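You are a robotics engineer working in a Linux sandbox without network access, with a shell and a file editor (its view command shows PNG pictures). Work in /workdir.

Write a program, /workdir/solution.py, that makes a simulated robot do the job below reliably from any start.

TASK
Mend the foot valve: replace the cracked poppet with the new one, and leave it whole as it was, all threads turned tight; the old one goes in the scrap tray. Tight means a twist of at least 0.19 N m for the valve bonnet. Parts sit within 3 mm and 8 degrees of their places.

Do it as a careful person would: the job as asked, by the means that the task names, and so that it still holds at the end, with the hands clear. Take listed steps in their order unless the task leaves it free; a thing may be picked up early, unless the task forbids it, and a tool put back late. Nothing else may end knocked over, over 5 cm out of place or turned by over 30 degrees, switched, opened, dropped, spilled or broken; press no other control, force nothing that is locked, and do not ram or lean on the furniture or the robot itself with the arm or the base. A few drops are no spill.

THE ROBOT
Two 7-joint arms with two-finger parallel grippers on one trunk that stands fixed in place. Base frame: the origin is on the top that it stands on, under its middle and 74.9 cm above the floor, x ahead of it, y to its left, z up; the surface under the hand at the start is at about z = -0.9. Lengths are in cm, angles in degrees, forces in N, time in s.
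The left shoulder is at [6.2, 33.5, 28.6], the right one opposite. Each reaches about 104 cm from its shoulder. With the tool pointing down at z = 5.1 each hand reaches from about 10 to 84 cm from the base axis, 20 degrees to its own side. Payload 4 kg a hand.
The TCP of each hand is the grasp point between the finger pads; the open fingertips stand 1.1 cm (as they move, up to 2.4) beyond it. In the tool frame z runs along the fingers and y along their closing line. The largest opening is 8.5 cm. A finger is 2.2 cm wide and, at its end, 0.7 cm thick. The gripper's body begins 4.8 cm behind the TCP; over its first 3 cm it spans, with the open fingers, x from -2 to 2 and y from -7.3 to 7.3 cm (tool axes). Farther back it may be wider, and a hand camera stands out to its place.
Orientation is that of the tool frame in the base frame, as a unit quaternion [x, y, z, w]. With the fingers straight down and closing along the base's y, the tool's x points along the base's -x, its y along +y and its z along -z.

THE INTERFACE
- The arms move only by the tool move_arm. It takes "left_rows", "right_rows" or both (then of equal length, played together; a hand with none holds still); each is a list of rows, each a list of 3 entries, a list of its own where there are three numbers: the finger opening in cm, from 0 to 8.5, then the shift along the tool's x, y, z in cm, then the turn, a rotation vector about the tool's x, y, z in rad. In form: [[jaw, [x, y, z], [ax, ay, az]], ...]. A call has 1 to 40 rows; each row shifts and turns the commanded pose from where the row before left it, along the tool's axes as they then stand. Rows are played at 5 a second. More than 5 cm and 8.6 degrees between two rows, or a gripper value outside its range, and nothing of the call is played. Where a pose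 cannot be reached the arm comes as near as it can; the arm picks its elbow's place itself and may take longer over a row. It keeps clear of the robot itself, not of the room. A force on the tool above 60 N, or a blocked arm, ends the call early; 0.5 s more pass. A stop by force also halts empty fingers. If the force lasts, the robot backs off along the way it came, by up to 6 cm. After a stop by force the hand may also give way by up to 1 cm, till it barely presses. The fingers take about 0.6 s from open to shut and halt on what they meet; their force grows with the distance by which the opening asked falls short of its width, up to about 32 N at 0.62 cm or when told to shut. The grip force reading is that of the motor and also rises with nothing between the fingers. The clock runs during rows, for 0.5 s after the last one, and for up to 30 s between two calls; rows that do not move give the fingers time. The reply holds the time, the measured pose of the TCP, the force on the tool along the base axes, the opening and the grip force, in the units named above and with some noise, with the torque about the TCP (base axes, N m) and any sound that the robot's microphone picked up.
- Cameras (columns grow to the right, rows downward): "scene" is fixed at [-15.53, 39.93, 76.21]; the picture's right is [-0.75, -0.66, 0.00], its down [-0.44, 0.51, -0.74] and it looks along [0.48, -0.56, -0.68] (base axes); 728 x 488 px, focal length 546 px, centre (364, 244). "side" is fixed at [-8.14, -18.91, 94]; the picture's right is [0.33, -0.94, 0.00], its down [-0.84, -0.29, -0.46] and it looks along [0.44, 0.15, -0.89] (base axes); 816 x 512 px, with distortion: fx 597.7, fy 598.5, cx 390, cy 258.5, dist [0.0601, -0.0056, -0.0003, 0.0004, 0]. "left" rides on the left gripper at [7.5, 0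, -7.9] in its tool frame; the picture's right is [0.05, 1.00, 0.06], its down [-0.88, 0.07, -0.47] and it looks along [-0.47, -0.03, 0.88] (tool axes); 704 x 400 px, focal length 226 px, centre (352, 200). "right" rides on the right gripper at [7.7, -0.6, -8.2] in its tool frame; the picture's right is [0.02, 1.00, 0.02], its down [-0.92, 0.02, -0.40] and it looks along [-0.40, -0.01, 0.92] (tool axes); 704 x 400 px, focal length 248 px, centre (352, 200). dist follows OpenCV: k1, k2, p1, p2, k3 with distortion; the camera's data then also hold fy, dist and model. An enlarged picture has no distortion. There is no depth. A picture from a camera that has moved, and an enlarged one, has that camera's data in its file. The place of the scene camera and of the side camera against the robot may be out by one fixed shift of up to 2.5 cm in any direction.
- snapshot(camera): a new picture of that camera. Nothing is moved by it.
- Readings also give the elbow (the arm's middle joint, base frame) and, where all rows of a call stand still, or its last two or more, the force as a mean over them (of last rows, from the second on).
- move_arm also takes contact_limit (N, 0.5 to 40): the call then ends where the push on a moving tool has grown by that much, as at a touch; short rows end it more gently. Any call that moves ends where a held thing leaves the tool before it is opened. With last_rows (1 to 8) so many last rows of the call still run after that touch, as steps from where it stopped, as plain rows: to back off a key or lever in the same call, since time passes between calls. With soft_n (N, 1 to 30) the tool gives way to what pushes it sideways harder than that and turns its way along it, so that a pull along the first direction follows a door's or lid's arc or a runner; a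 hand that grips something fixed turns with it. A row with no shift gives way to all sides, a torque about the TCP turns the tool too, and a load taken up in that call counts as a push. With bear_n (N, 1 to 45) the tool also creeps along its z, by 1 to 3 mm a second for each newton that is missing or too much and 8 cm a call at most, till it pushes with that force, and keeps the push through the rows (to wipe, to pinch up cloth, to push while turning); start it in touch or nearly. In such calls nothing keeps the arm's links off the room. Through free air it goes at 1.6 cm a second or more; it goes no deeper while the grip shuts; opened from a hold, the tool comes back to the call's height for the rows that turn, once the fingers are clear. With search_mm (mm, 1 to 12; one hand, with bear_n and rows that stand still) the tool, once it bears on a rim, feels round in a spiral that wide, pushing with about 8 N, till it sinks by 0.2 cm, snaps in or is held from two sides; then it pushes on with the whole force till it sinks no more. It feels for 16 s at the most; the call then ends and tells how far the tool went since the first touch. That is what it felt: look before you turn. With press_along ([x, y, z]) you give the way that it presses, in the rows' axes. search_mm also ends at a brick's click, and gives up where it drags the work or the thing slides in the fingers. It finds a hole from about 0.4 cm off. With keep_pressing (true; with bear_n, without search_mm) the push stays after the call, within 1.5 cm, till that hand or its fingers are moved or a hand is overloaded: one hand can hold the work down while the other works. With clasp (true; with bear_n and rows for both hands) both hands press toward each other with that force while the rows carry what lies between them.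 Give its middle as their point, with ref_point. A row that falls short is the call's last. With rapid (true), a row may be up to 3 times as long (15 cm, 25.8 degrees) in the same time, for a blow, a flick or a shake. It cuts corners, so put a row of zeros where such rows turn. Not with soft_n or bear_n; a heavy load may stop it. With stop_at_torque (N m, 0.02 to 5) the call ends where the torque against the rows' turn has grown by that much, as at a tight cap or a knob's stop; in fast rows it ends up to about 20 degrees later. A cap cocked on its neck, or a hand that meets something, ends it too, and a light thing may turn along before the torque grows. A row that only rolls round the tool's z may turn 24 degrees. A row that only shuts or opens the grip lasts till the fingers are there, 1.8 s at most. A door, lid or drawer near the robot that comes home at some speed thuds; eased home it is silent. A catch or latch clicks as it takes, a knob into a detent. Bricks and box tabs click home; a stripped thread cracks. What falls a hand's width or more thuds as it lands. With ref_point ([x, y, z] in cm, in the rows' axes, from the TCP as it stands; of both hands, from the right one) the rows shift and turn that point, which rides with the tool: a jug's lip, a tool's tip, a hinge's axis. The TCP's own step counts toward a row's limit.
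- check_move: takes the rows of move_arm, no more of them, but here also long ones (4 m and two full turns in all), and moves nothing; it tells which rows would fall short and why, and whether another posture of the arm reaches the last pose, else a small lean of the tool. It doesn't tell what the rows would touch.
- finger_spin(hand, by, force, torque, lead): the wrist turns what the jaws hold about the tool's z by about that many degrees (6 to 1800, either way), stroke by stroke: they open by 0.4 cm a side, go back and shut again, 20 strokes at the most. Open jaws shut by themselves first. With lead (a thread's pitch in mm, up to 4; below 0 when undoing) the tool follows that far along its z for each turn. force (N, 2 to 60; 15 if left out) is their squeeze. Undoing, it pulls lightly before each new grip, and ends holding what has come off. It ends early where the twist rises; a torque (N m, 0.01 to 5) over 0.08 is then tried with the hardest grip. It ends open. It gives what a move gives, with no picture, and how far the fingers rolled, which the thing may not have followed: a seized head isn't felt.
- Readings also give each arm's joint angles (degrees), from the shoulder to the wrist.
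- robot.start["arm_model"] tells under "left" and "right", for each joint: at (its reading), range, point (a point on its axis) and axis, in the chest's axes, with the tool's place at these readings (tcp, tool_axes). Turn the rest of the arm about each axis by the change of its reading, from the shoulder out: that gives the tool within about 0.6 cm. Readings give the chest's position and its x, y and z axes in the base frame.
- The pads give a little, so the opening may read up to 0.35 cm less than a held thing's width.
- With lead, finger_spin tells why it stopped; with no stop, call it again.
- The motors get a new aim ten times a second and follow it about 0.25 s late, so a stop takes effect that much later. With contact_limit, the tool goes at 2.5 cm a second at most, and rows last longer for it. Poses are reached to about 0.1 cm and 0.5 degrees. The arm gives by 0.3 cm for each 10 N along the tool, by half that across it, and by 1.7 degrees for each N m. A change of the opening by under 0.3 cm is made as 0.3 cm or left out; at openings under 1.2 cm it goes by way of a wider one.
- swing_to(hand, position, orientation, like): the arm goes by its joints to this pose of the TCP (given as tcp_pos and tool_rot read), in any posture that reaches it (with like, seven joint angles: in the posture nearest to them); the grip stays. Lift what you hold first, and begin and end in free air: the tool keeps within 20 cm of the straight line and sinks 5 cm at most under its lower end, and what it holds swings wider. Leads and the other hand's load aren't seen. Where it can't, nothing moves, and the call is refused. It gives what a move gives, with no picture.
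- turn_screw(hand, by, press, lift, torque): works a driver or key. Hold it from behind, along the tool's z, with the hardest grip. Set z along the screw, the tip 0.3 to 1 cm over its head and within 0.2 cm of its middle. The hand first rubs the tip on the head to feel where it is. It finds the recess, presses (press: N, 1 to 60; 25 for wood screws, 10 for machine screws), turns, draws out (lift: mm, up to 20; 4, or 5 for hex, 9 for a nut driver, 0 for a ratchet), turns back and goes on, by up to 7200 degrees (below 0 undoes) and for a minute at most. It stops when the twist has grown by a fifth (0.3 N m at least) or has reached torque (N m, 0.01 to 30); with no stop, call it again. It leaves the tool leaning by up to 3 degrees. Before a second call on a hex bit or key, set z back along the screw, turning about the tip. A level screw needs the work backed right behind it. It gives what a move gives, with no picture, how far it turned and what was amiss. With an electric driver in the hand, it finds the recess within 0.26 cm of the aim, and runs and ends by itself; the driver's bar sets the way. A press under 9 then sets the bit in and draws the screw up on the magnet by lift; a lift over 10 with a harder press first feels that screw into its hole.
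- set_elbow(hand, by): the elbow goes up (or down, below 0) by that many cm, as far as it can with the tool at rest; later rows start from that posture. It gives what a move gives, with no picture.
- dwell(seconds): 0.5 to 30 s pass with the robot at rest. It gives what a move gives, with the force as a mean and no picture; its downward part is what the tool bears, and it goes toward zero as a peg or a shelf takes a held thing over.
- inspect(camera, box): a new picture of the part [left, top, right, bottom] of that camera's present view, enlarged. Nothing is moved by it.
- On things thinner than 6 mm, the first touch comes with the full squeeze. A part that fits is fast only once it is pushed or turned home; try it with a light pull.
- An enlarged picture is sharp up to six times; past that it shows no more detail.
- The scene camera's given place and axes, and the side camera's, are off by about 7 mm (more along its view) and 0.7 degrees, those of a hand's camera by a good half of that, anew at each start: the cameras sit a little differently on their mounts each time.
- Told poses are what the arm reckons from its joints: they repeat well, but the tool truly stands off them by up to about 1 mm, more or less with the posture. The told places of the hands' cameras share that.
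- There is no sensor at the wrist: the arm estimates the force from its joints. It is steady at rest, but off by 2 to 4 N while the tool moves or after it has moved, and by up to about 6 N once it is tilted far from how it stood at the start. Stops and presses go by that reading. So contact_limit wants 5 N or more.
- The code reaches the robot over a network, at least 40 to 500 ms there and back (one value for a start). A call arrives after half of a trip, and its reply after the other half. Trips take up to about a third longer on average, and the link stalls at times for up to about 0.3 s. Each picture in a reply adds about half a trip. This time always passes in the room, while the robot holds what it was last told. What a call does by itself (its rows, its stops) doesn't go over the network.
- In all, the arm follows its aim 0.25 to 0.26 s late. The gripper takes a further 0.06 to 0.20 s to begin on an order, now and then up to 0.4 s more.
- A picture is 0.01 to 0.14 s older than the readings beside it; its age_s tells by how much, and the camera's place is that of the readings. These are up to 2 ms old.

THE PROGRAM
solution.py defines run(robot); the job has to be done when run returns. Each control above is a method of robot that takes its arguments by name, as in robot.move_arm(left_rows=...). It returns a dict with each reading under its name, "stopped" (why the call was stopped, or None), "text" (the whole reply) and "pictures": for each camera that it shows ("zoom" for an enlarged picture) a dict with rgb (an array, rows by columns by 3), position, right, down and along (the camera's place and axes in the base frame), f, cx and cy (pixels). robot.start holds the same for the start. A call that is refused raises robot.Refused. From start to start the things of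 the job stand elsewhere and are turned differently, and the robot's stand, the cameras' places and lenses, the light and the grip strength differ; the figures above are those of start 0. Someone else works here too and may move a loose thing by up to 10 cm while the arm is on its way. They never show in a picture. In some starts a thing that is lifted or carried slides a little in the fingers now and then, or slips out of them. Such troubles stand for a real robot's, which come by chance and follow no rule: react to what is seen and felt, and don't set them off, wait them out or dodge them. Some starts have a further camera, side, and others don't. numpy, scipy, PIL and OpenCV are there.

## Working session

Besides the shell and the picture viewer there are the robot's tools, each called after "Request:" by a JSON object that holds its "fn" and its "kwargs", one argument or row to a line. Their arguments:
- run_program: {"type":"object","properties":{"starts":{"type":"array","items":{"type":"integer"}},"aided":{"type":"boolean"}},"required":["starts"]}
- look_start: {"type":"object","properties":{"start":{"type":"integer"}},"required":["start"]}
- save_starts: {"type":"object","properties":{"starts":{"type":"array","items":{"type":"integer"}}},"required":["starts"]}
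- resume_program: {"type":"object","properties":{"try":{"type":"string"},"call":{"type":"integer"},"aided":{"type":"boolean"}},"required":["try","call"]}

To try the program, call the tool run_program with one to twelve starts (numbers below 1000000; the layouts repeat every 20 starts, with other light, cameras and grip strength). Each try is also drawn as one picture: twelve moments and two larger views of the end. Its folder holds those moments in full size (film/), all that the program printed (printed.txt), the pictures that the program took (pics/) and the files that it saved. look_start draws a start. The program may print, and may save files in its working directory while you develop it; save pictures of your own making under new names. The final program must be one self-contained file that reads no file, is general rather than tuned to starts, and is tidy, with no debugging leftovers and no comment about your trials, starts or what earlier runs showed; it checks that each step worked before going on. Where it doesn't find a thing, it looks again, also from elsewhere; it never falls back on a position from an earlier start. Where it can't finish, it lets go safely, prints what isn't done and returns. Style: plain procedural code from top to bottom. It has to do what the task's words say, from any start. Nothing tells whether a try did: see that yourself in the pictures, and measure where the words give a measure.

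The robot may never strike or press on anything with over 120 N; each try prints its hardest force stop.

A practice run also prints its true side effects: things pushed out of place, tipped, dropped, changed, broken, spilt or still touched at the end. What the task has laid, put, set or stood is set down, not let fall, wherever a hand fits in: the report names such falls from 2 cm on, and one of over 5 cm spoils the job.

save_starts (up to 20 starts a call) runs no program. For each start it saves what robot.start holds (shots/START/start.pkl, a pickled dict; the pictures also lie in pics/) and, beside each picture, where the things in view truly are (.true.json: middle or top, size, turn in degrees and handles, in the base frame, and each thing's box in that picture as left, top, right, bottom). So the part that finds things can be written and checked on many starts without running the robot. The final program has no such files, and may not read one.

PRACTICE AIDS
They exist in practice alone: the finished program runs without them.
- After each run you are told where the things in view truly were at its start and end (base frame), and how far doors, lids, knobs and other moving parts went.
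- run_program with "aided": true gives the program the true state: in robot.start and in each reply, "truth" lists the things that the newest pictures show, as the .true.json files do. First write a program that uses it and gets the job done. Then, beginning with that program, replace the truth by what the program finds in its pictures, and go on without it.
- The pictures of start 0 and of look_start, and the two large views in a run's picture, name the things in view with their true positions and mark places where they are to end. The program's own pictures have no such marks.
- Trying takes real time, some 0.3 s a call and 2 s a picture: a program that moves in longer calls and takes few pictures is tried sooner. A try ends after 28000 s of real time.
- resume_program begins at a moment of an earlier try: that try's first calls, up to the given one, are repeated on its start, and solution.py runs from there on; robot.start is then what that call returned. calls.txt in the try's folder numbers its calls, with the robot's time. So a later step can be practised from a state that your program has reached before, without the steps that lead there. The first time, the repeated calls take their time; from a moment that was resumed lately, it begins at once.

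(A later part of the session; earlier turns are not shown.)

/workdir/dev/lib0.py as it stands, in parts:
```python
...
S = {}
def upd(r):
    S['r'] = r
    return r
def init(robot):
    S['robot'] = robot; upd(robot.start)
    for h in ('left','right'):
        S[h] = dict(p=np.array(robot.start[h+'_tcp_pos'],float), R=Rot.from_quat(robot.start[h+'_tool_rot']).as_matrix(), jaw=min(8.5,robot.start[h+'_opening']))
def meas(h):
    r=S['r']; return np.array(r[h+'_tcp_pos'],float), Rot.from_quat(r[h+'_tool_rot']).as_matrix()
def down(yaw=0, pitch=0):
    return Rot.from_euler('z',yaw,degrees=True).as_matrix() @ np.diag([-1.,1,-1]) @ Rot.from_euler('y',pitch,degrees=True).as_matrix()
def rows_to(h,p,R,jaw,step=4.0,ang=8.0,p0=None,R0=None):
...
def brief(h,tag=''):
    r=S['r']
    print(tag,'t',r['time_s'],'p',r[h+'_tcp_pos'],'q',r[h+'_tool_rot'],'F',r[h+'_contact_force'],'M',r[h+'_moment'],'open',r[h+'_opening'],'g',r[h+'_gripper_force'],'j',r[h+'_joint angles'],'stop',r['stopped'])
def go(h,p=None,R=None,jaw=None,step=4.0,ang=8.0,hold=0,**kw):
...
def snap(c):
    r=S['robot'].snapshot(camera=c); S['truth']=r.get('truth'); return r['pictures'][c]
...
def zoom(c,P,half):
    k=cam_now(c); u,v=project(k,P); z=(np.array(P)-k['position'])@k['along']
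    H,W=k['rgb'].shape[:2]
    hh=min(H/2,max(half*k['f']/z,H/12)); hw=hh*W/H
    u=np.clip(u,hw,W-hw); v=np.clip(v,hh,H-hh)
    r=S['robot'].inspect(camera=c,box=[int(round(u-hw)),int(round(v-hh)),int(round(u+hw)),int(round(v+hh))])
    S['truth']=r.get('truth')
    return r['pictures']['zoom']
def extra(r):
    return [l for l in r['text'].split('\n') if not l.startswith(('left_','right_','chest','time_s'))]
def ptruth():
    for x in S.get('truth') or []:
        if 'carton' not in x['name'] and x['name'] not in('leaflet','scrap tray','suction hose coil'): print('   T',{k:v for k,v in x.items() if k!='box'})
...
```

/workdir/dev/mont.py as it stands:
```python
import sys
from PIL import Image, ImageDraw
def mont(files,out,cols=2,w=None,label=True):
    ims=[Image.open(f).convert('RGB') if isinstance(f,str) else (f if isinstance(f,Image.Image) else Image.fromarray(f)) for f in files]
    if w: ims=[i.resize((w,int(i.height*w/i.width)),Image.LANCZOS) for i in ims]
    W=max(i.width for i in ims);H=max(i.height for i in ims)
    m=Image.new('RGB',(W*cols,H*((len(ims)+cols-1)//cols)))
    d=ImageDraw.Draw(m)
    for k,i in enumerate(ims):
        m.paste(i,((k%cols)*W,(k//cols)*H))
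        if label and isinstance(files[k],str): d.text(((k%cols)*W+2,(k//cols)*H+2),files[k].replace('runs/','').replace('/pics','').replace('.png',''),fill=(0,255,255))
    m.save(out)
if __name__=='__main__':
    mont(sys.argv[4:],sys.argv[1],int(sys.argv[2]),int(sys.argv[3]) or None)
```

View /tmp/m.png

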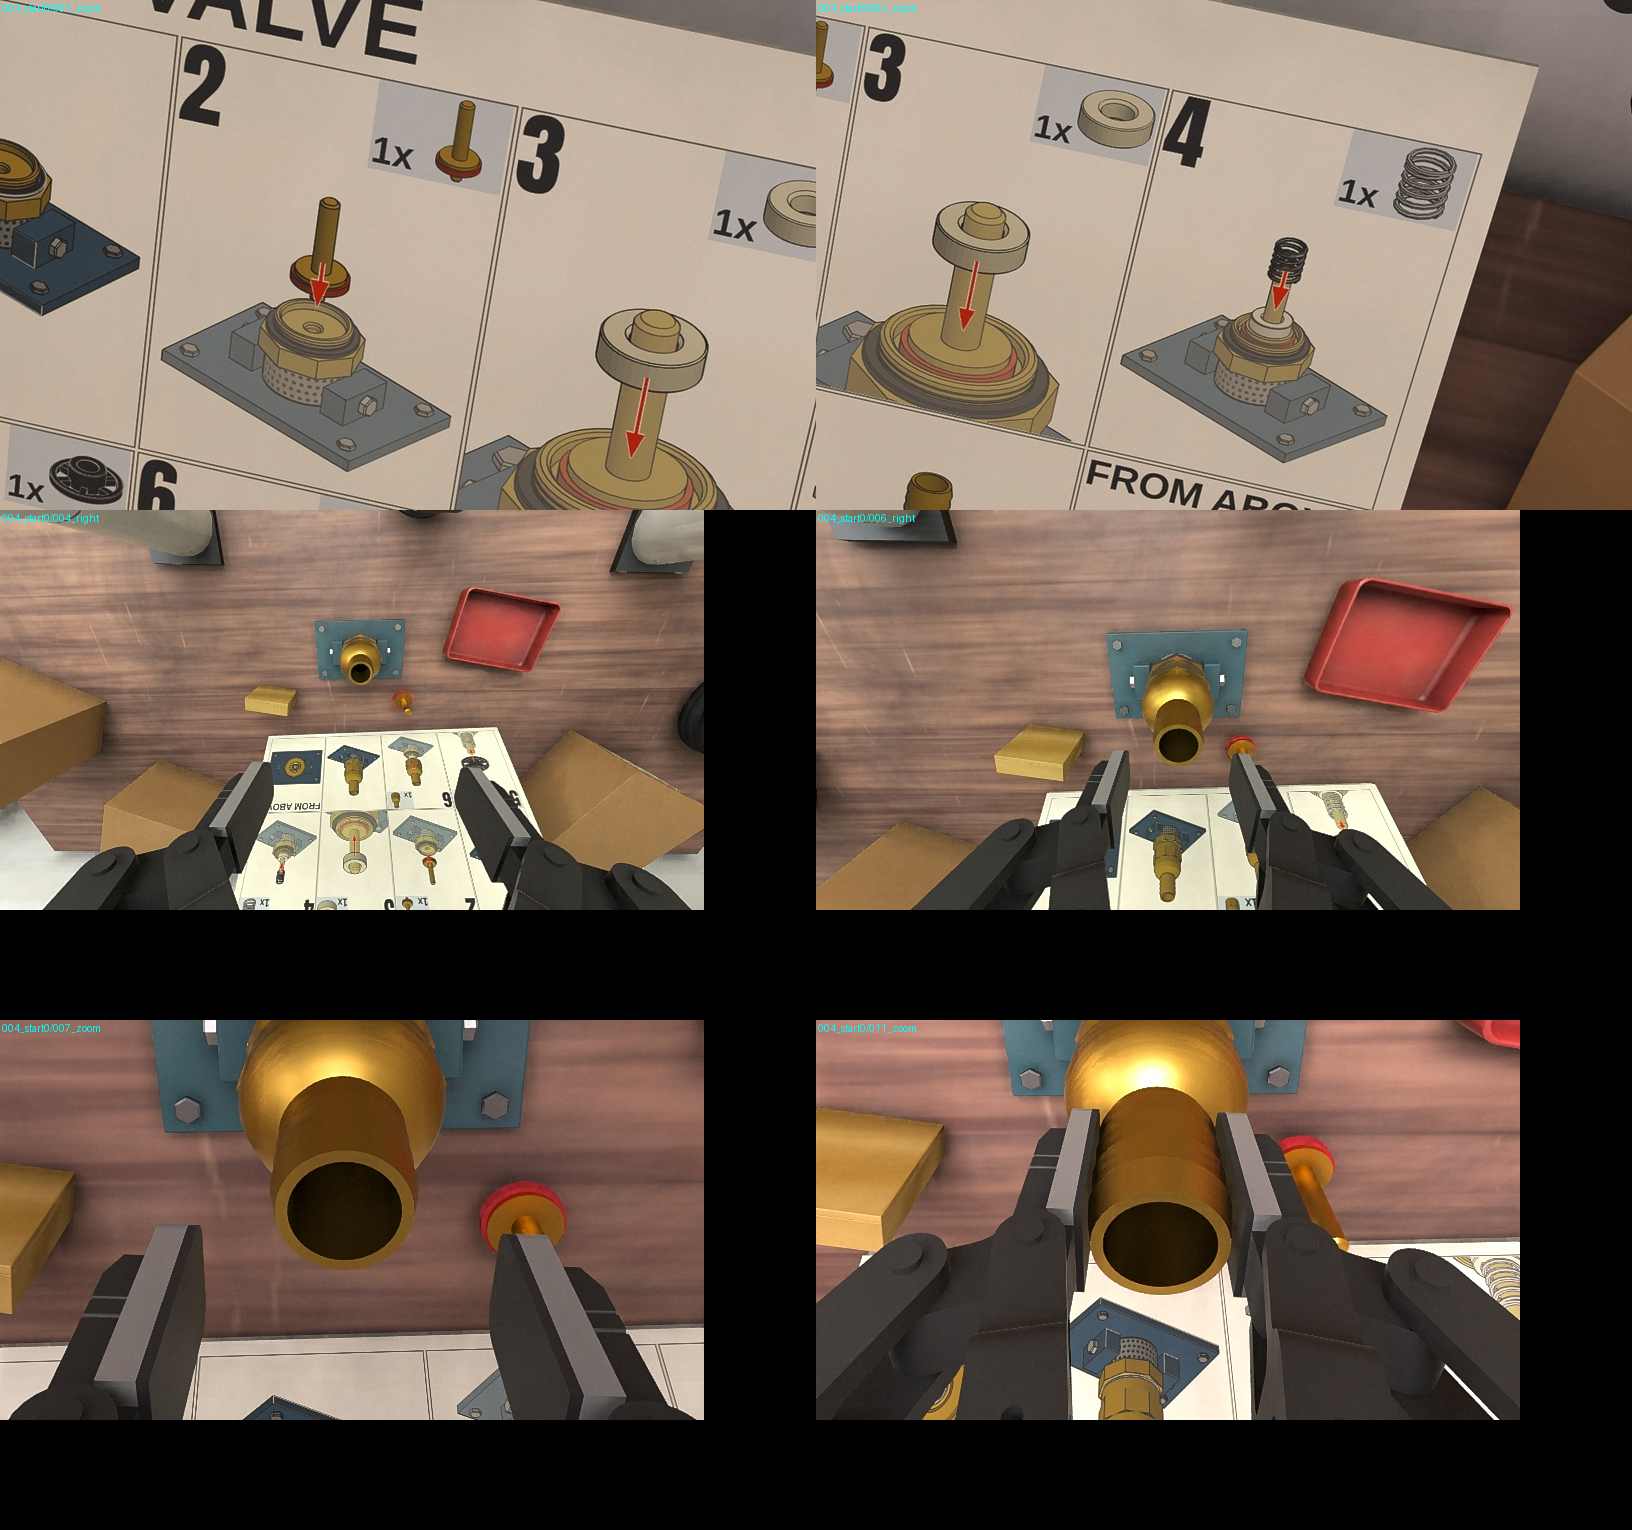

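```bash
cd /workdir; cat dev/lib0.py > solution.py; cat >> solution.py <<'EOF'
def run(robot):
    init(robot)
    x,y=23.5,-7.7
    go('right',jaw=0)
    p,R=meas('right')
    go('right',p+[0,0,1.0],step=0.25,contact_limit=10)
    go('right',p+[0,0,9.0],step=1,contact_limit=10)
    go('right',[15,-18,p[2]+9],down(0),step=2)
    go('right',[15,-18,9],down(0),step=2)
    go('right',[15,-18,7],down(0),step=0.2,contact_limit=6)
    go('right',jaw=5)
    go('right',[15,-18,17])
    go('right',[x,y,17],jaw=8.5)
    zoom('scene',[x,y,6],5); ptruth()
    go('right',[x,y,12.5])
    zoom('right',[x,y,7],4); ptruth()
    go('right',[x+6,y,13])
    zoom('right',[x,y,7],4); ptruth()
    go('right',[x+6,y,20])
    go('right',[x,y+3,20],down(-90,-30))
    go('right',[x,y+6,10],down(-90,-40))
    zoom('right',[x,y,7],4); ptruth()
    zoom('right',[31.7,0,2.5],4); ptruth()
    snap('right')
EOF
```

```text
(no output)
```

Request:
{"fn": "resume_program", "kwargs": {
  "try": "004_start0",
  "call": 14,
  "aided": true
}}

```text
start 0: the program ran to its end; ended at 172 s after 22 calls; force stops 0; side effects: none; picture: runs/005_start0/film.png
truly, at the start (base frame, cm): new poppet middle [31.7, 0.0, 2.5], turned 153.0 degrees; stem guide middle [23.5, -7.7, 8.6], turned -87.0 degrees; valve bonnet middle [23.5, -7.7, 8.6], turned -87.0 degrees; scrap tray top [19.9, 13.5, -0.5], turned -99.0 degrees; leaflet middle [48.5, -2.6, 12.7], turned -86.0 degrees; float arm carton middle [59.8, -42.6, 5.4], turned -25.0 degrees; poppet block middle [31.5, -22.1, 2.4], turned -97.0 degrees; check valve carton middle [50.9, 35.7, 5.4], turned -116.0 degrees
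truly, at the end (base frame, cm): new poppet middle [31.7, 0.0, 2.5], turned 153.0 degrees; spring spacer middle [23.5, -7.7, 5.0], turned -87.0 degrees; valve spring middle [23.5, -7.7, 6.7], turned -87.0 degrees; stem guide middle [23.5, -7.7, 8.6], turned -87.0 degrees; valve bonnet middle [15.3, -17.7, 4.0], turned 113.0 degrees; cracked poppet middle [23.5, -7.7, 6.0], turned -87.0 degrees; scrap tray top [19.9, 13.5, -0.5], turned -99.0 degrees; scrap tray middle [19.9, 13.5, 0.6], turned -99.0 degrees; leaflet middle [48.5, -2.6, 12.7], turned -86.0 degrees; poppet block middle [31.5, -22.1, 2.4], turned -97.0 degrees; check valve carton middle [50.9, 35.7, 5.4], turned -116.0 degrees
0.9, 5.8]}
go [29.5 -7.7 20. ] t 167.1 p [29.67, -7.37, 25.61] q [-0.002, 1.0, -0.002, -0.003] F [1.0, 1.1, -0.6] M [-0.17, 0.19, 0.08] open 8.47 g 0.1 j [-9.2, 31.7, -84.1, 104.8, 32.6, 74.5, 96.5] stop None
go [23.5 -4.7 20. ] t 170.1 p [23.71, -4.31, 25.51] q [0.681, 0.682, -0.189, 0.186] F [-1.4, 0.6, -0.5] M [-0.12, -0.19, 0.22] open 8.47 g 0.0 j [42.9, 34.0, -41.2, 86.9, 24.2, 98.7, 1.9] stop None
go [23.5 -1.7 10. ] t 171.4 p [23.6, -1.47, 15.51] q [0.662, 0.665, -0.245, 0.243] F [-1.5, 1.6, 1.6] M [0.02, -0.23, 0.3] open 8.47 g 0.1 j [51.4, 50.8, -36.4, 82.0, 29.3, 98.3, -4.3] stop None
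   T {'name': 'new poppet', 'centre': [31.7, 0.0, 2.5], 'size': [3.4, 3.4, 6.9], 'yaw': 153.0, 'tilt': 0, 'foot_top_z': [-0.9, 6.0]}
   T {'name': 'spring spacer', 'centre': [23.5, -7.7, 5.0], 'size': [2.7, 2.7, 0.9], 'yaw': -87.0, 'tilt': 0, 'foot_top_z': [4.6, 5.5]}
   T {'name': 'valve spring', 'centre': [23.5, -7.7, 6.7], 'size': [2.0, 2.0, 2.5], 'yaw': -87.0, 'tilt': 0, 'foot_top_z': [5.5, 8.0]}
   T {'name': 'stem guide', 'centre': [23.5, -7.7, 8.6], 'size': [4.1, 4.1, 1.3], 'yaw': -87.0, 'tilt': 0, 'foot_top_z': [8.0, 9.3]}
   T {'name': 'valve bonnet', 'centre': [15.3, -17.7, 4.0], 'size': [5.6, 5.6, 9.7], 'yaw': 113.0, 'tilt': 0, 'foot_top_z': [-0.9, 8.8]}
   T {'name': 'cracked poppet', 'centre': [23.5, -7.7, 6.0], 'size': [3.4, 3.4, 6.9], 'yaw': -87.0, 'tilt': 0, 'foot_top_z': [2.5, 9.4]}
   T {'name': 'poppet block', 'centre': [31.5, -22.1, 2.4], 'size': [6.7, 6.7, 2.1], 'yaw': -97.0, 'tilt': 90, 'foot_top_z': [-0.9, 5.8]}
   T {'name': 'new poppet', 'centre': [31.7, 0.0, 2.5], 'size': [3.4, 3.4, 6.9], 'yaw': 153.0, 'tilt': 0, 'foot_top_z': [-0.9, 6.0]}
   T {'name': 'spring spacer', 'centre': [23.5, -7.7, 5.0], 'size': [2.7, 2.7, 0.9], 'yaw': -87.0, 'tilt': 0, 'foot_top_z': [4.6, 5.5]}
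   T {'name': 'valve spring', 'centre': [23.5, -7.7, 6.7], 'size': [2.0, 2.0, 2.5], 'yaw': -87.0, 'tilt': 0, 'foot_top_z': [5.5, 8.0]}
   T {'name': 'stem guide', 'centre': [23.5, -7.7, 8.6], 'size': [4.1, 4.1, 1.3], 'yaw': -87.0, 'tilt': 0, 'foot_top_z': [8.0, 9.3]}
   T {'name': 'valve bonnet', 'centre': [15.3, -17.7, 4.0], 'size': [5.6, 5.6, 9.7], 'yaw': 113.0, 'tilt': 0, 'foot_top_z': [-0.9, 8.8]}
   T {'name': 'cracked poppet', 'centre': [23.5, -7.7, 6.0], 'size': [3.4, 3.4, 6.9], 'yaw': -87.0, 'tilt': 0, 'foot_top_z': [2.5, 9.4]}
   T {'name': 'poppet block', 'centre': [31.5, -22.1, 2.4], 'size': [6.7, 6.7, 2.1], 'yaw': -97.0, 'tilt': 90, 'foot_top_z': [-0.9, 5.8]}
```

```bash
cd /workdir; d=$(ls -d runs/* | tail -1); echo $d; ls $d/pics/*.png; python3 dev/mont.py /tmp/m.png 2 0 $(ls $d/pics/*zoom.png | tail -5) $(ls $d/pics/*right.png | tail -1)
```

```text
runs/005_start0
runs/005_start0/pics/029_scene.png
runs/005_start0/pics/030_zoom.png
runs/005_start0/pics/032_right.png
runs/005_start0/pics/033_zoom.png
runs/005_start0/pics/035_zoom.png
runs/005_start0/pics/039_zoom.png
runs/005_start0/pics/040_zoom.png
runs/005_start0/pics/041_right.png
```

View /tmp/m.png

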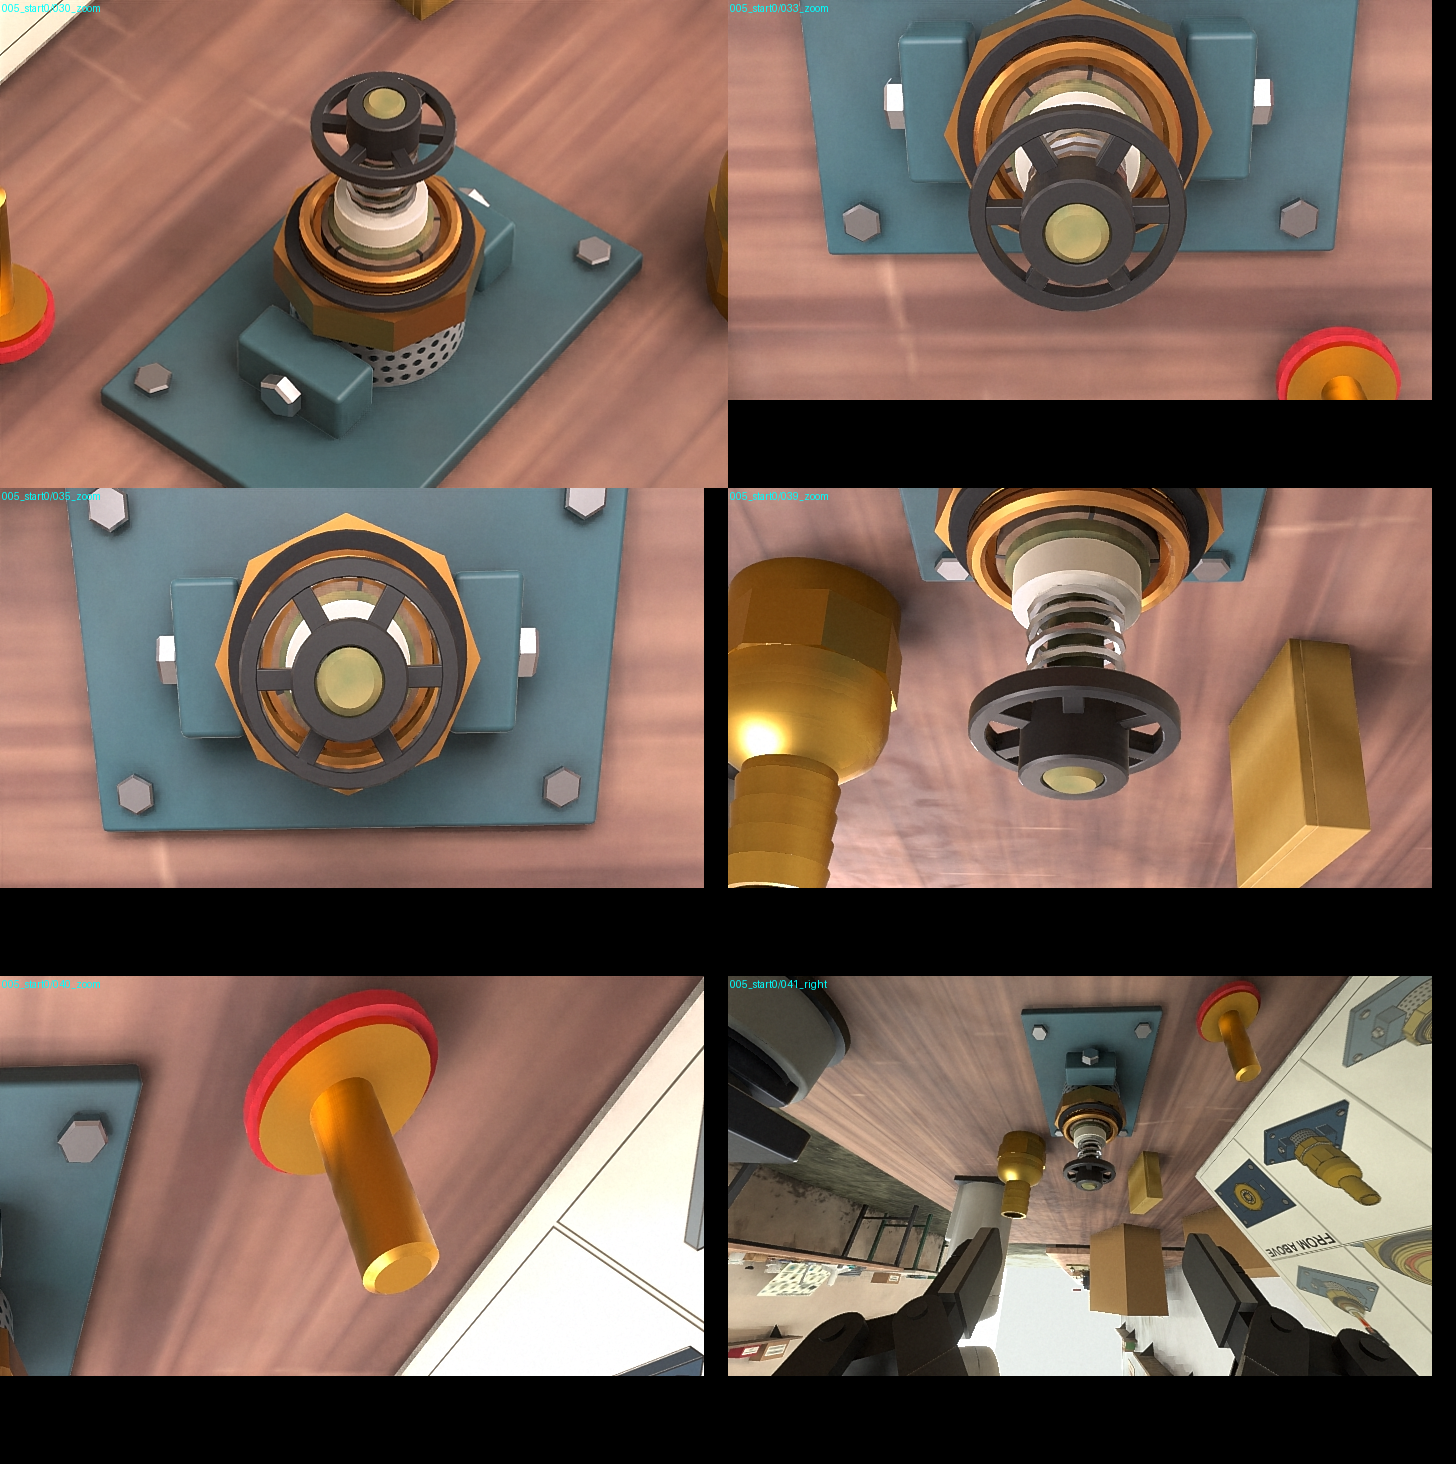

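```bash
cd /workdir; grep -v '   T' runs/005_start0/printed.txt | cut -c1-330; cat runs/005_start0/calls.txt | tail -28 | head -16
```

```text
go [23.57 -7.77 12.96] t 148.4 p [23.58, -7.77, 12.96] q [0.866, -0.5, -0.002, 0.005] F [0.3, 0.8, -0.4] M [-0.22, 0.0, 0.15] open 2.81 g 32.0 j [2.8, 58.9, -94.4, 124.6, 60.9, 76.2, 175.1] stop None
go [23.58 -7.77 13.96] t 150.0 p [23.58, -7.78, 13.96] q [0.866, -0.5, -0.002, 0.004] F [0.3, -0.6, -4.6] M [0.11, 0.01, 0.12] open 2.81 g 31.8 j [2.4, 58.8, -96.4, 123.8, 59.8, 78.0, 175.4] stop None
go [23.58 -7.77 21.96] t 153.7 p [23.57, -7.81, 21.98] q [0.866, -0.5, -0.002, 0.004] F [0.5, -0.1, -5.9] M [0.14, 0.11, 0.2] open 2.81 g 32.4 j [1.9, 59.3, -111.2, 115.6, 52.9, 93.4, 175.4] stop None
go [ 15.   -18.    21.96] t 157.3 p [15.07, -18.08, 21.94] q [-0.001, 1.0, 0.0, 0.0] F [-0.8, 2.1, -3.3] M [-0.22, -0.11, 0.22] open 2.81 g 31.6 j [-36.6, 29.2, -122.3, 133.5, 26.9, 65.7, 79.0] stop None
go [ 15. -18.   9.] t 158.8 p [15.09, -17.96, 13.12] q [-0.003, 1.0, -0.001, -0.001] F [0.3, -1.4, -1.8] M [0.22, -0.06, 0.17] open 2.81 g 31.9 j [-14.1, 21.6, -88.6, 145.0, 34.7, 40.0, 77.9] stop None
go [ 15. -18.   7.] t 160.2 p [15.16, -17.82, 12.73] q [-0.003, 1.0, -0.004, -0.003] F [0.3, 1.1, -3.4] M [-0.11, -0.03, 0.07] open 2.81 g 31.7 j [-10.9, 24.8, -87.9, 144.9, 38.7, 41.5, 72.3] stop None
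go [ 15. -18.   7.] t 161.2 p [15.16, -17.81, 12.73] q [-0.003, 1.0, -0.004, -0.003] F [0.2, 0.3, 1.2] M [0.07, -0.06, 0.08] open 4.99 g 0.1 j [-10.9, 24.8, -87.8, 144.9, 38.7, 41.5, 72.3] stop None
go [ 15. -18.  17.] t 162.4 p [15.2, -17.74, 22.71] q [-0.002, 1.0, -0.002, -0.004] F [-1.1, 0.7, 1.8] M [0.08, -0.22, 0.19] open 4.99 g 0.1 j [-35.3, 30.0, -122.1, 131.8, 26.8, 67.8, 78.7] stop None
go [23.5 -7.7 17. ] t 163.7 p [23.63, -7.35, 22.56] q [-0.003, 1.0, -0.004, -0.005] F [-2.5, -0.9, 1.3] M [0.18, -0.49, 0.05] open 8.47 g 0.0 j [-5.5, 29.8, -85.5, 114.0, 31.9, 67.6, 87.2] stop None
go [23.5 -7.7 12.5] t 164.9 p [23.58, -7.44, 18.1] q [-0.002, 1.0, -0.003, -0.003] F [1.7, -0.5, 2.0] M [0.07, 0.13, 0.23] open 8.47 g 0.1 j [-0.7, 32.3, -79.2, 119.4, 36.8, 60.2, 82.9] stop None
go [29.5 -7.7 13. ] t 166.0 p [29.66, -7.41, 18.5] q [-0.002, 1.0, -0.002, -0.005] F [-1.0, -0.5, 0.1] M [0.09, -0.28, 0.2] open 8.47 g 0.1 j [-4.2, 36.6, -77.0, 112.7, 39.5, 64.5, 90.6] stop None
go [29.5 -7.7 20. ] t 167.1 p [29.67, -7.37, 25.61] q [-0.002, 1.0, -0.002, -0.003] F [1.0, 1.1, -0.6] M [-0.17, 0.19, 0.08] open 8.47 g 0.1 j [-9.2, 31.7, -84.1, 104.8, 32.6, 74.5, 96.5] stop None
go [23.5 -4.7 20. ] t 170.1 p [23.71, -4.31, 25.51] q [0.681, 0.682, -0.189, 0.186] F [-1.4, 0.6, -0.5] M [-0.12, -0.19, 0.22] open 8.47 g 0.0 j [42.9, 34.0, -41.2, 86.9, 24.2, 98.7, 1.9] stop None
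go [23.5 -1.7 10. ] t 171.4 p [23.6, -1.47, 15.51] q [0.662, 0.665, -0.245, 0.243] F [-1.5, 1.6, 1.6] M [0.02, -0.23, 0.3] open 8.47 g 0.1 j [51.4, 50.8, -36.4, 82.0, 29.3, 98.3, -4.3] stop None
9 7.2 s move_arm
10 7.3 s inspect
11 76.7 s finger_spin
12 76.8 s snapshot
13 76.9 s inspect
14 146.8 s finger_spin
15 148.4 s move_arm
16 150.0 s move_arm
17 153.7 s move_arm
18 157.3 s move_arm
19 158.8 s move_arm
20 160.2 s move_arm
21 161.2 s move_arm
22 162.4 s move_arm
23 163.7 s move_arm
24 163.8 s snapshot
```

```bash
cd /workdir
cat dev/lib0.py > solution.py; cat >> solution.py <<'EOF'
def run(robot):
    init(robot)
    go('left',[33,45,38])
    h='right'
    go(h,[25,0,33],down(0))
    snap(h)
    for o in (8.5,4.5,1.5):
        go(h,jaw=o,hold=3)
        zoom(h,meas(h)[0]+[-1,0,-0.3],3.3)
    go(h,jaw=4)
    for yaw in (-120,-90,-60,-30,0,30,60):
      for tilt in (0,20):
        R=down(yaw,tilt); p=np.array([4.6,10.6,6.0])
        a=rows_to(h,p+[0,0,12],R,4,step=1000,ang=1000); b=rows_to(h,p,R,4,step=1000,ang=1000,p0=p+[0,0,12],R0=R)
        r=robot.check_move(right_rows=a+b)
        print(yaw,tilt,r['text'])
    print({k:v for k,v in r.items() if k!='truth'})
    go(h,[22,0,33],down(-150,0))
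    snap(h)
    go(h,[22,8,20],down(-150,0))
    snap(h)
    go(h,[29,5,20],down(0,0))
    for o in (0,1.5,3,4.5,6.5,8.5):
        go(h,[29,5,2.6],down(0,0),jaw=o,hold=3)
        go(h,[29,5,-0.5],down(0,0),step=0.1,contact_limit=6)
        print(extra(S['r']))
        upd(robot.dwell(seconds=0.5)); brief(h,'dw')
        go(h,S[h]['p']+[0,0,0.1])
EOF
```

```text
(no output)
```

Request:
{"fn": "run_program", "kwargs": {
  "starts": [6],
  "aided": true
}}

```text
start 6: the program ran to its end; ended at 62 s after 54 calls; force stops 0; side effects: none; picture: runs/006_start6/film.png
truly, at the start (base frame, cm): new poppet middle [4.6, 10.6, 2.8], turned 45.0 degrees; valve bonnet middle [14.3, 4.2, 8.8], turned -87.0 degrees; scrap tray top [28.0, 24.5, -0.2], turned -92.0 degrees; leaflet middle [48.0, 4.5, 11.7], turned -78.0 degrees; check valve carton middle [46.0, 45.4, 5.3], turned -116.0 degrees; poppet block middle [21.4, -12.9, 0.4], turned -123.0 degrees; scrap tray middle [28.0, 24.5, 0.9], turned -92.0 degrees; float arm carton middle [45.1, -32.7, 5.3], turned -104.0 degrees; suction hose coil middle [18.3, 69.2, 3.0], turned -62.0 degrees
truly, at the end (base frame, cm): new poppet middle [4.6, 10.6, 2.8], turned 45.0 degrees; valve bonnet middle [14.3, 4.2, 8.8], turned -87.0 degrees; scrap tray top [28.0, 24.5, -0.2], turned -92.0 degrees; leaflet middle [48.0, 4.5, 11.7], turned -78.0 degrees; poppet block middle [21.4, -12.9, 0.4], turned -123.0 degrees; scrap tray middle [28.0, 24.5, 0.9], turned -92.0 degrees; check valve carton middle [46.0, 45.4, 5.3], turned -116.0 degrees; float arm carton middle [45.1, -32.7, 5.3], turned -104.0 degrees; suction hose coil middle [18.3, 69.2, 3.0], turned -62.0 degrees
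 -20.0, 106.2, 25.0, 33.5, 99.1] stop None
go [29.03  4.99  1.71] t 46.0 p [29.05, 4.98, 1.68] q [0.001, 1.0, 0.002, -0.004] F [0.4, -0.3, 0.8] M [0.0, 0.23, 0.19] open 4.49 g 0.0 j [44.9, 44.7, -20.0, 106.2, 25.0, 33.6, 99.2] stop None
go [29.   5.   2.6] t 47.4 p [28.99, 5.03, 2.6] q [-0.003, 1.0, 0.0, 0.001] F [0.1, 0.0, -0.3] M [-0.05, 0.14, 0.07] open 6.48 g 0.0 j [45.1, 43.5, -20.4, 106.1, 25.0, 34.7, 99.2] stop None
go [29.   5.  -0.5] t 51.4 p [28.99, 5.01, 1.16] q [-0.003, 1.0, 0.0, 0.001] F [0.0, 1.4, 2.3] M [-0.25, 0.22, 0.32] open 6.53 g 0.0 j [45.7, 45.2, -19.4, 106.4, 26.0, 32.8, 98.4] stop stopped in row 17 (right hand): the force on the tool changed by as much as was asked; the commanded pose now lies on the row's line, as far along as the tool got
["right joints allow a turn about the tool's z of: [360.0, -110.0]", "stopped in row 17 (right hand): the force on the tool changed by as much as was asked; the commanded pose now lies on the row's line, as far along as the tool got"]
dw t 52.4 p [28.99, 5.01, 1.16] q [-0.003, 1.0, 0.0, 0.001] F [0.0, 1.3, 2.0] M [-0.27, 0.23, 0.33] open 6.53 g 0.1 j [45.7, 45.2, -19.4, 106.4, 25.9, 32.8, 98.4] stop None
go [28.99  5.01  1.26] t 53.2 p [29.0, 5.01, 1.29] q [-0.003, 1.0, 0.0, 0.001] F [0.1, 1.3, 1.4] M [-0.28, 0.2, 0.21] open 6.48 g 0.0 j [45.7, 45.0, -19.5, 106.4, 25.9, 32.9, 98.5] stop None
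go [29.   5.   2.6] t 54.6 p [28.97, 4.99, 2.58] q [0.001, 1.0, 0.0, 0.0] F [0.6, 0.0, -0.9] M [-0.08, 0.17, 0.06] open 8.47 g 0.1 j [45.1, 43.6, -20.4, 106.2, 25.1, 34.7, 98.6] stop None
go [29.   5.  -0.5] t 60.0 p [29.01, 5.0, 0.5] q [0.001, 1.0, 0.0, 0.0] F [-0.2, 0.1, 1.5] M [-0.14, 0.14, 0.1] open 8.52 g 0.5 j [46.0, 46.0, -19.1, 106.5, 26.5, 31.9, 97.5] stop stopped in row 24 (right hand): the force on the tool changed by as much as was asked; the commanded pose now lies on the row's line, as far along as the tool got
["right joints allow a turn about the tool's z of: [350.0, -110.0]", "stopped in row 24 (right hand): the force on the tool changed by as much as was asked; the commanded pose now lies on the row's line, as far along as the tool got"]
dw t 61.0 p [29.01, 5.0, 0.5] q [0.001, 1.0, 0.0, 0.0] F [-0.3, 0.1, 1.4] M [-0.14, 0.13, 0.11] open 8.52 g 0.0 j [45.9, 46.0, -19.1, 106.5, 26.5, 31.9, 97.5] stop None
go [29.01  5.    0.6 ] t 61.8 p [29.02, 5.01, 0.62] q [0.001, 1.0, 0.0, 0.0] F [-0.5, 0.4, 0.4] M [-0.17, 0.03, 0.11] open 8.47 g 0.1 j [45.9, 45.8, -19.2, 106.5, 26.4, 32.1, 97.5] stop None
```

Request:
{"fn": "save_starts", "kwargs": {
  "starts": [20,26,30,36,46,1006]
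}}

```text
shots/20: start.pkl, pics/000_scene.true.json, pics/000_right.true.json, pics/000_left.true.json, pics/000_side.true.json
shots/26: start.pkl, pics/000_scene.true.json, pics/000_right.true.json, pics/000_left.true.json, pics/000_side.true.json
shots/30: start.pkl, 
shots/36: start.pkl, pics/000_scene.true.json, pics/000_right.true.json, pics/000_left.true.json, pics/000_side.true.json
shots/46: start.pkl, pics/000_scene.true.json, pics/000_right.true.json, pics/000_left.true.json, pics/000_side.true.json
shots/1006: start.pkl, pics/000_scene.true.json, pics/000_right.true.json, pics/000_left.true.json, pics/000_side.true.json
```

```bash
cd /workdir; d=$(ls -d runs/* | tail -1); cut -c1-420 $d/printed.txt | sed 's/ j \[[^]]*\]//' | head -48; python3 -c "
import json,os
for s in (20,26,30,36,46,1006):
    print(s)
    if not os.path.exists(f'shots/{s}/pics/000_scene.true.json'): continue
    t=json.load(open(f'shots/{s}/pics/000_scene.true.json'))
    for x in t['things']:
        if x['name'] in ('new poppet','valve bonnet','poppet block') or 'top' in x:
          print('    ',x['name'],x.get('centre',x.get('top')),x['size'],x['yaw'],x.get('tilt'),x.get('foot_top_z'))
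"; python3 dev/mont.py /tmp/m.png 2 0 $(ls $d/pics/*zoom.png) $(ls $d/pics/*right.png | sed -n '2p;4,5p')
```

```text
go [33. 45. 38.] t 1.0 p [33.01, 44.99, 37.96] q [-0.002, 1.0, 0.001, 0.002] F [0.9, -0.2, -0.1] M [-0.05, 0.11, 0.05] open 8.52 g 0.1 stop None
go [25.  0. 33.] t 2.5 p [24.99, 0.03, 33.05] q [0.0, 1.0, 0.0, 0.001] F [0.5, 0.0, 0.4] M [-0.06, 0.29, 0.06] open 8.52 g 0.0 stop None
go [25.  0. 33.] t 4.0 p [24.99, 0.03, 33.05] q [0.0, 1.0, 0.0, 0.0] F [0.6, 0.0, 0.4] M [-0.06, 0.3, 0.06] open 8.52 g 0.0 stop None
go [25.  0. 33.] t 6.0 p [24.99, 0.03, 33.04] q [0.0, 1.0, 0.0, 0.0] F [0.6, 0.0, 0.4] M [-0.06, 0.31, 0.05] open 4.51 g 0.1 stop None
go [25.  0. 33.] t 7.9 p [24.99, 0.03, 33.04] q [0.0, 1.0, 0.0, 0.0] F [0.6, 0.1, 0.3] M [-0.08, 0.31, 0.04] open 1.51 g 0.1 stop None
go [25.  0. 33.] t 9.2 p [24.99, 0.03, 33.04] q [0.0, 1.0, 0.0, 0.0] F [0.5, 0.1, 0.4] M [-0.08, 0.3, 0.05] open 4.01 g 0.0 stop None
-120 0 every row is in reach
-120 20 right hand would fall short: row 2 (row 2: the arm would meet the robot's body; short by 6.0 cm and 0.0 degrees; no clear posture reaches the last pose from here; it does with the tool turned by [7.0, 12.0, 5.0] degrees about the base axes)
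-90 0 every row is in reach
-90 20 every row is in reach
-60 0 every row is in reach
-60 20 every row is in reach
-30 0 every row is in reach
-30 20 every row is in reach
0 0 every row is in reach
0 20 every row is in reach
30 0 every row is in reach
30 20 every row is in reach
60 0 every row is in reach
60 20 every row is in reach
{'stopped': None, 'text': 'every row is in reach', 'every row is in reach': '', 'pictures': {}}
go [22.  0. 33.] t 14.5 p [21.94, 0.11, 33.05] q [0.966, 0.26, 0.0, 0.0] F [2.2, -0.2, 0.6] M [0.11, 0.39, 0.32] open 4.01 g 0.0 stop None
go [22.  8. 20.] t 16.0 p [21.97, 8.09, 19.99] q [0.965, 0.261, 0.0, 0.002] F [-0.2, 0.4, 1.8] M [-0.16, 0.02, 0.06] open 4.01 g 0.0 stop None
go [29.  5. 20.] t 20.4 p [29.04, 5.06, 20.02] q [0.001, 1.0, 0.002, 0.001] F [0.9, 0.4, 1.4] M [-0.17, 0.35, 0.2] open 4.01 g 0.0 stop None
go [29.   5.   2.6] t 22.6 p [29.0, 5.05, 2.63] q [0.001, 1.0, 0.0, 0.001] F [1.1, 0.3, 0.8] M [-0.15, 0.48, 0.17] open 0.0 g 20.5 stop None
go [29.   5.  -0.5] t 25.5 p [28.99, 5.02, 1.79] q [0.002, 1.0, 0.0, 0.001] F [1.7, -0.2, 1.8] M [-0.27, 0.41, 0.13] open 0.0 g 20.6 stop stopped in row 11 (right hand): the force on the tool changed by as much as was asked; the commanded pose now lies on the row's line, as far along as the tool got
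["right joints allow a turn about the tool's z of: [350.0, -110.0]", "stopped in row 11 (right hand): the force on the tool changed by as much as was asked; the commanded pose now lies on the row's line, as far along as the tool got"]
dw t 26.5 p [29.0, 5.03, 1.79] q [0.002, 1.0, 0.0, 0.001] F [1.9, 0.0, 1.3] M [-0.27, 0.42, 0.12] open 0.0 g 20.3 stop None
go [28.99  5.02  1.89] t 27.3 p [29.0, 5.05, 1.91] q [0.002, 1.0, 0.001, 0.001] F [1.8, -0.3, 1.3] M [-0.21, 0.39, 0.12] open 0.0 g 20.1 stop None
go [29.   5.   2.6] t 28.7 p [28.99, 5.01, 2.59] q [-0.003, 1.0, 0.0, 0.001] F [1.3, -0.2, 1.1] M [-0.26, 0.47, 0.03] open 1.49 g 0.1 stop None
go [29.   5.  -0.5] t 31.6 p [28.97, 5.04, 1.81] q [-0.003, 1.0, 0.0, 0.001] F [1.4, -0.6, 1.4] M [-0.04, 0.52, 0.09] open 1.49 g 0.1 stop stopped in row 12 (right hand): the force on the tool changed by as much as was asked; the commanded pose now lies on the row's line, as far along as the tool got
["right joints allow a turn about the tool's z of: [360.0, -110.0]", "stopped in row 12 (right hand): the force on the tool changed by as much as was asked; the commanded pose now lies on the row's line, as far along as the tool got"]
dw t 32.7 p [28.97, 5.02, 1.81] q [-0.003, 1.0, 0.0, 0.001] F [1.5, -0.7, 1.1] M [-0.06, 0.53, 0.08] open 1.49 g 0.0 stop None
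go [28.97  5.04  1.91] t 33.5 p [28.96, 5.01, 1.93] q [-0.003, 1.0, 0.001, 0.001] F [1.5, -0.9, 0.7] M [-0.11, 0.57, 0.1] open 1.49 g 0.0 stop None
go [29.   5.   2.6] t 34.8 p [29.01, 4.97, 2.63] q [0.001, 1.0, 0.0, 0.001] F [0.6, -0.9, 0.0] M [0.13, 0.36, 0.07] open 3.0 g 0.0 stop None
go [29.   5.  -0.5] t 37.5 p [28.99, 5.0, 1.76] q [0.002, 1.0, 0.0, 0.001] F [0.0, 0.1, 2.3] M [-0.06, 0.19, 0.22] open 3.0 g 0.1 stop stopped in row 10 (right hand): the force on the tool changed by as much as was asked; the commanded pose now lies on the row's line, as far along as the tool got
["right joints allow a turn about the tool's z of: [350.0, -110.0]", "stopped in row 10 (right hand): the force on the tool changed by as much as was asked; the commanded pose now lies on the row's line, as far along as the tool got"]
dw t 38.5 p [28.99, 5.0, 1.76] q [0.001, 1.0, 0.0, 0.001] F [-0.2, 0.1, 2.3] M [-0.08, 0.18, 0.22] open 3.0 g 0.1 stop None
go [28.99  5.    1.86] t 39.3 p [29.0, 4.97, 1.87] q [0.001, 1.0, 0.0, 0.001] F [0.1, -0.1, 1.6] M [0.04, 0.21, 0.14] open 3.0 g 0.0 stop None
go [29.   5.   2.6] t 40.7 p [29.06, 4.95, 2.63] q [0.001, 1.0, 0.002, -0.004] F [0.3, -1.1, 1.1] M [0.14, 0.31, -0.08] open 4.49 g 0.1 stop None
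go [29.   5.  -0.5] t 44.2 p [29.03, 4.99, 1.61] q [0.001, 1.0, 0.001, -0.004] F [-0.1, -0.3, 2.0] M [0.0, 0.17, 0.13] open 4.49 g 0.3 stop stopped in row 14 (right hand): the force on the tool changed by as much as was asked; the commanded pose now lies on the row's line, as far along as the tool got
["right joints allow a turn about the tool's z of: [360.0, -110.0]", "stopped in row 14 (right hand): the force on the tool changed by as much as was asked; the commanded pose now lies on the row's line, as far along as the tool got"]
dw t 45.2 p [29.04, 4.99, 1.61] q [0.001, 1.0, 0.001, -0.004] F [0.0, -0.4, 1.7] M [0.0, 0.18, 0.15] open 4.49 g 0.1 stop None
go [29.03  4.99  1.71] t 46.0 p [29.05, 4.98, 1.68] q [0.001, 1.0, 0.002, -0.004] F [0.4, -0.3, 0.8] M [0.0, 0.23, 0.19] open 4.49 g 0.0 stop None
go [29.   5.   2.6] t 47.4 p [28.99, 5.03, 2.6] q [-0.003, 1.0, 0.0, 0.001] F [0.1, 0.0, -0.3] M [-0.05, 0.14, 0.07] open 6.48 g 0.0 stop None
go [29.   5.  -0.5] t 51.4 p [28.99, 5.01, 1.16] q [-0.003, 1.0, 0.0, 0.001] F [0.0, 1.4, 2.3] M [-0.25, 0.22, 0.32] open 6.53 g 0.0 stop stopped in row 17 (right hand): the force on the tool changed by as much as was asked; the commanded pose now lies on the row's line, as far along as the tool got
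["right joints allow a turn about the tool's z of: [360.0, -110.0]", "stopped in row 17 (right hand): the force on the tool changed by as much as was asked; the commanded pose now lies on the row's line, as far along as the tool got"]
dw t 52.4 p [28.99, 5.01, 1.16] q [-0.003, 1.0, 0.0, 0.001] F [0.0, 1.3, 2.0] M [-0.27, 0.23, 0.33] open 6.53 g 0.1 stop None
20
     new poppet [31.7, 0.0, 2.5] [3.4, 3.4, 6.9] 153.0 0 [-0.9, 6.0]
     valve bonnet [23.5, -7.7, 8.6] [5.6, 5.6, 9.7] -87.0 0 [3.8, 13.5]
     scrap tray [19.9, 13.5, -0.5] [13.5, 9.7] -99.0 None None
     poppet block [31.5, -22.1, 2.4] [6.7, 6.7, 2.1] -98.0 90 [-0.9, 5.8]
26
     new poppet [4.6, 10.6, 2.8] [3.4, 3.4, 6.8] 45.0 0 [-0.6, 6.1]
     valve bonnet [14.3, 4.2, 8.8] [5.5, 5.5, 9.6] -87.0 0 [4.0, 13.5]
     scrap tray [28.0, 24.5, -0.2] [14.5, 10.5] -92.0 None None
     poppet block [21.4, -12.9, 0.4] [6.6, 6.6, 2.1] -123.0 0 [-0.6, 1.4]
30
36
     new poppet [9.1, -14.2, 3.4] [3.5, 3.5, 7.0] 64.0 0 [0.0, 6.9]
     valve bonnet [17.7, -19.5, 9.6] [5.7, 5.7, 9.9] -84.0 0 [4.7, 14.6]
     scrap tray [19.7, 3.6, 0.3] [14.5, 10.4] -66.0 None None
     poppet block [19.1, -43.8, 3.3] [6.8, 6.8, 2.1] -84.0 90 [0.0, 6.7]
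46
     new poppet [4.6, 10.6, 2.8] [3.4, 3.4, 6.8] 45.0 0 [-0.6, 6.1]
     valve bonnet [14.3, 4.2, 8.8] [5.5, 5.5, 9.6] -87.0 0 [4.0, 13.5]
     scrap tray [28.0, 24.5, -0.2] [14.5, 10.5] -92.0 None None
     poppet block [21.4, -12.9, 0.4] [6.6, 6.6, 2.1] -123.0 0 [-0.6, 1.4]
1006
     new poppet [4.6, 10.6, 2.8] [3.4, 3.4, 6.8] 45.0 0 [-0.6, 6.1]
     valve bonnet [14.3, 4.2, 8.8] [5.5, 5.5, 9.6] -87.0 0 [4.0, 13.5]
     scrap tray [28.0, 24.5, -0.2] [14.5, 10.5] -92.0 None None
     poppet block [21.4, -12.9, 0.4] [6.6, 6.6, 2.1] -123.0 0 [-0.6, 1.4]
```

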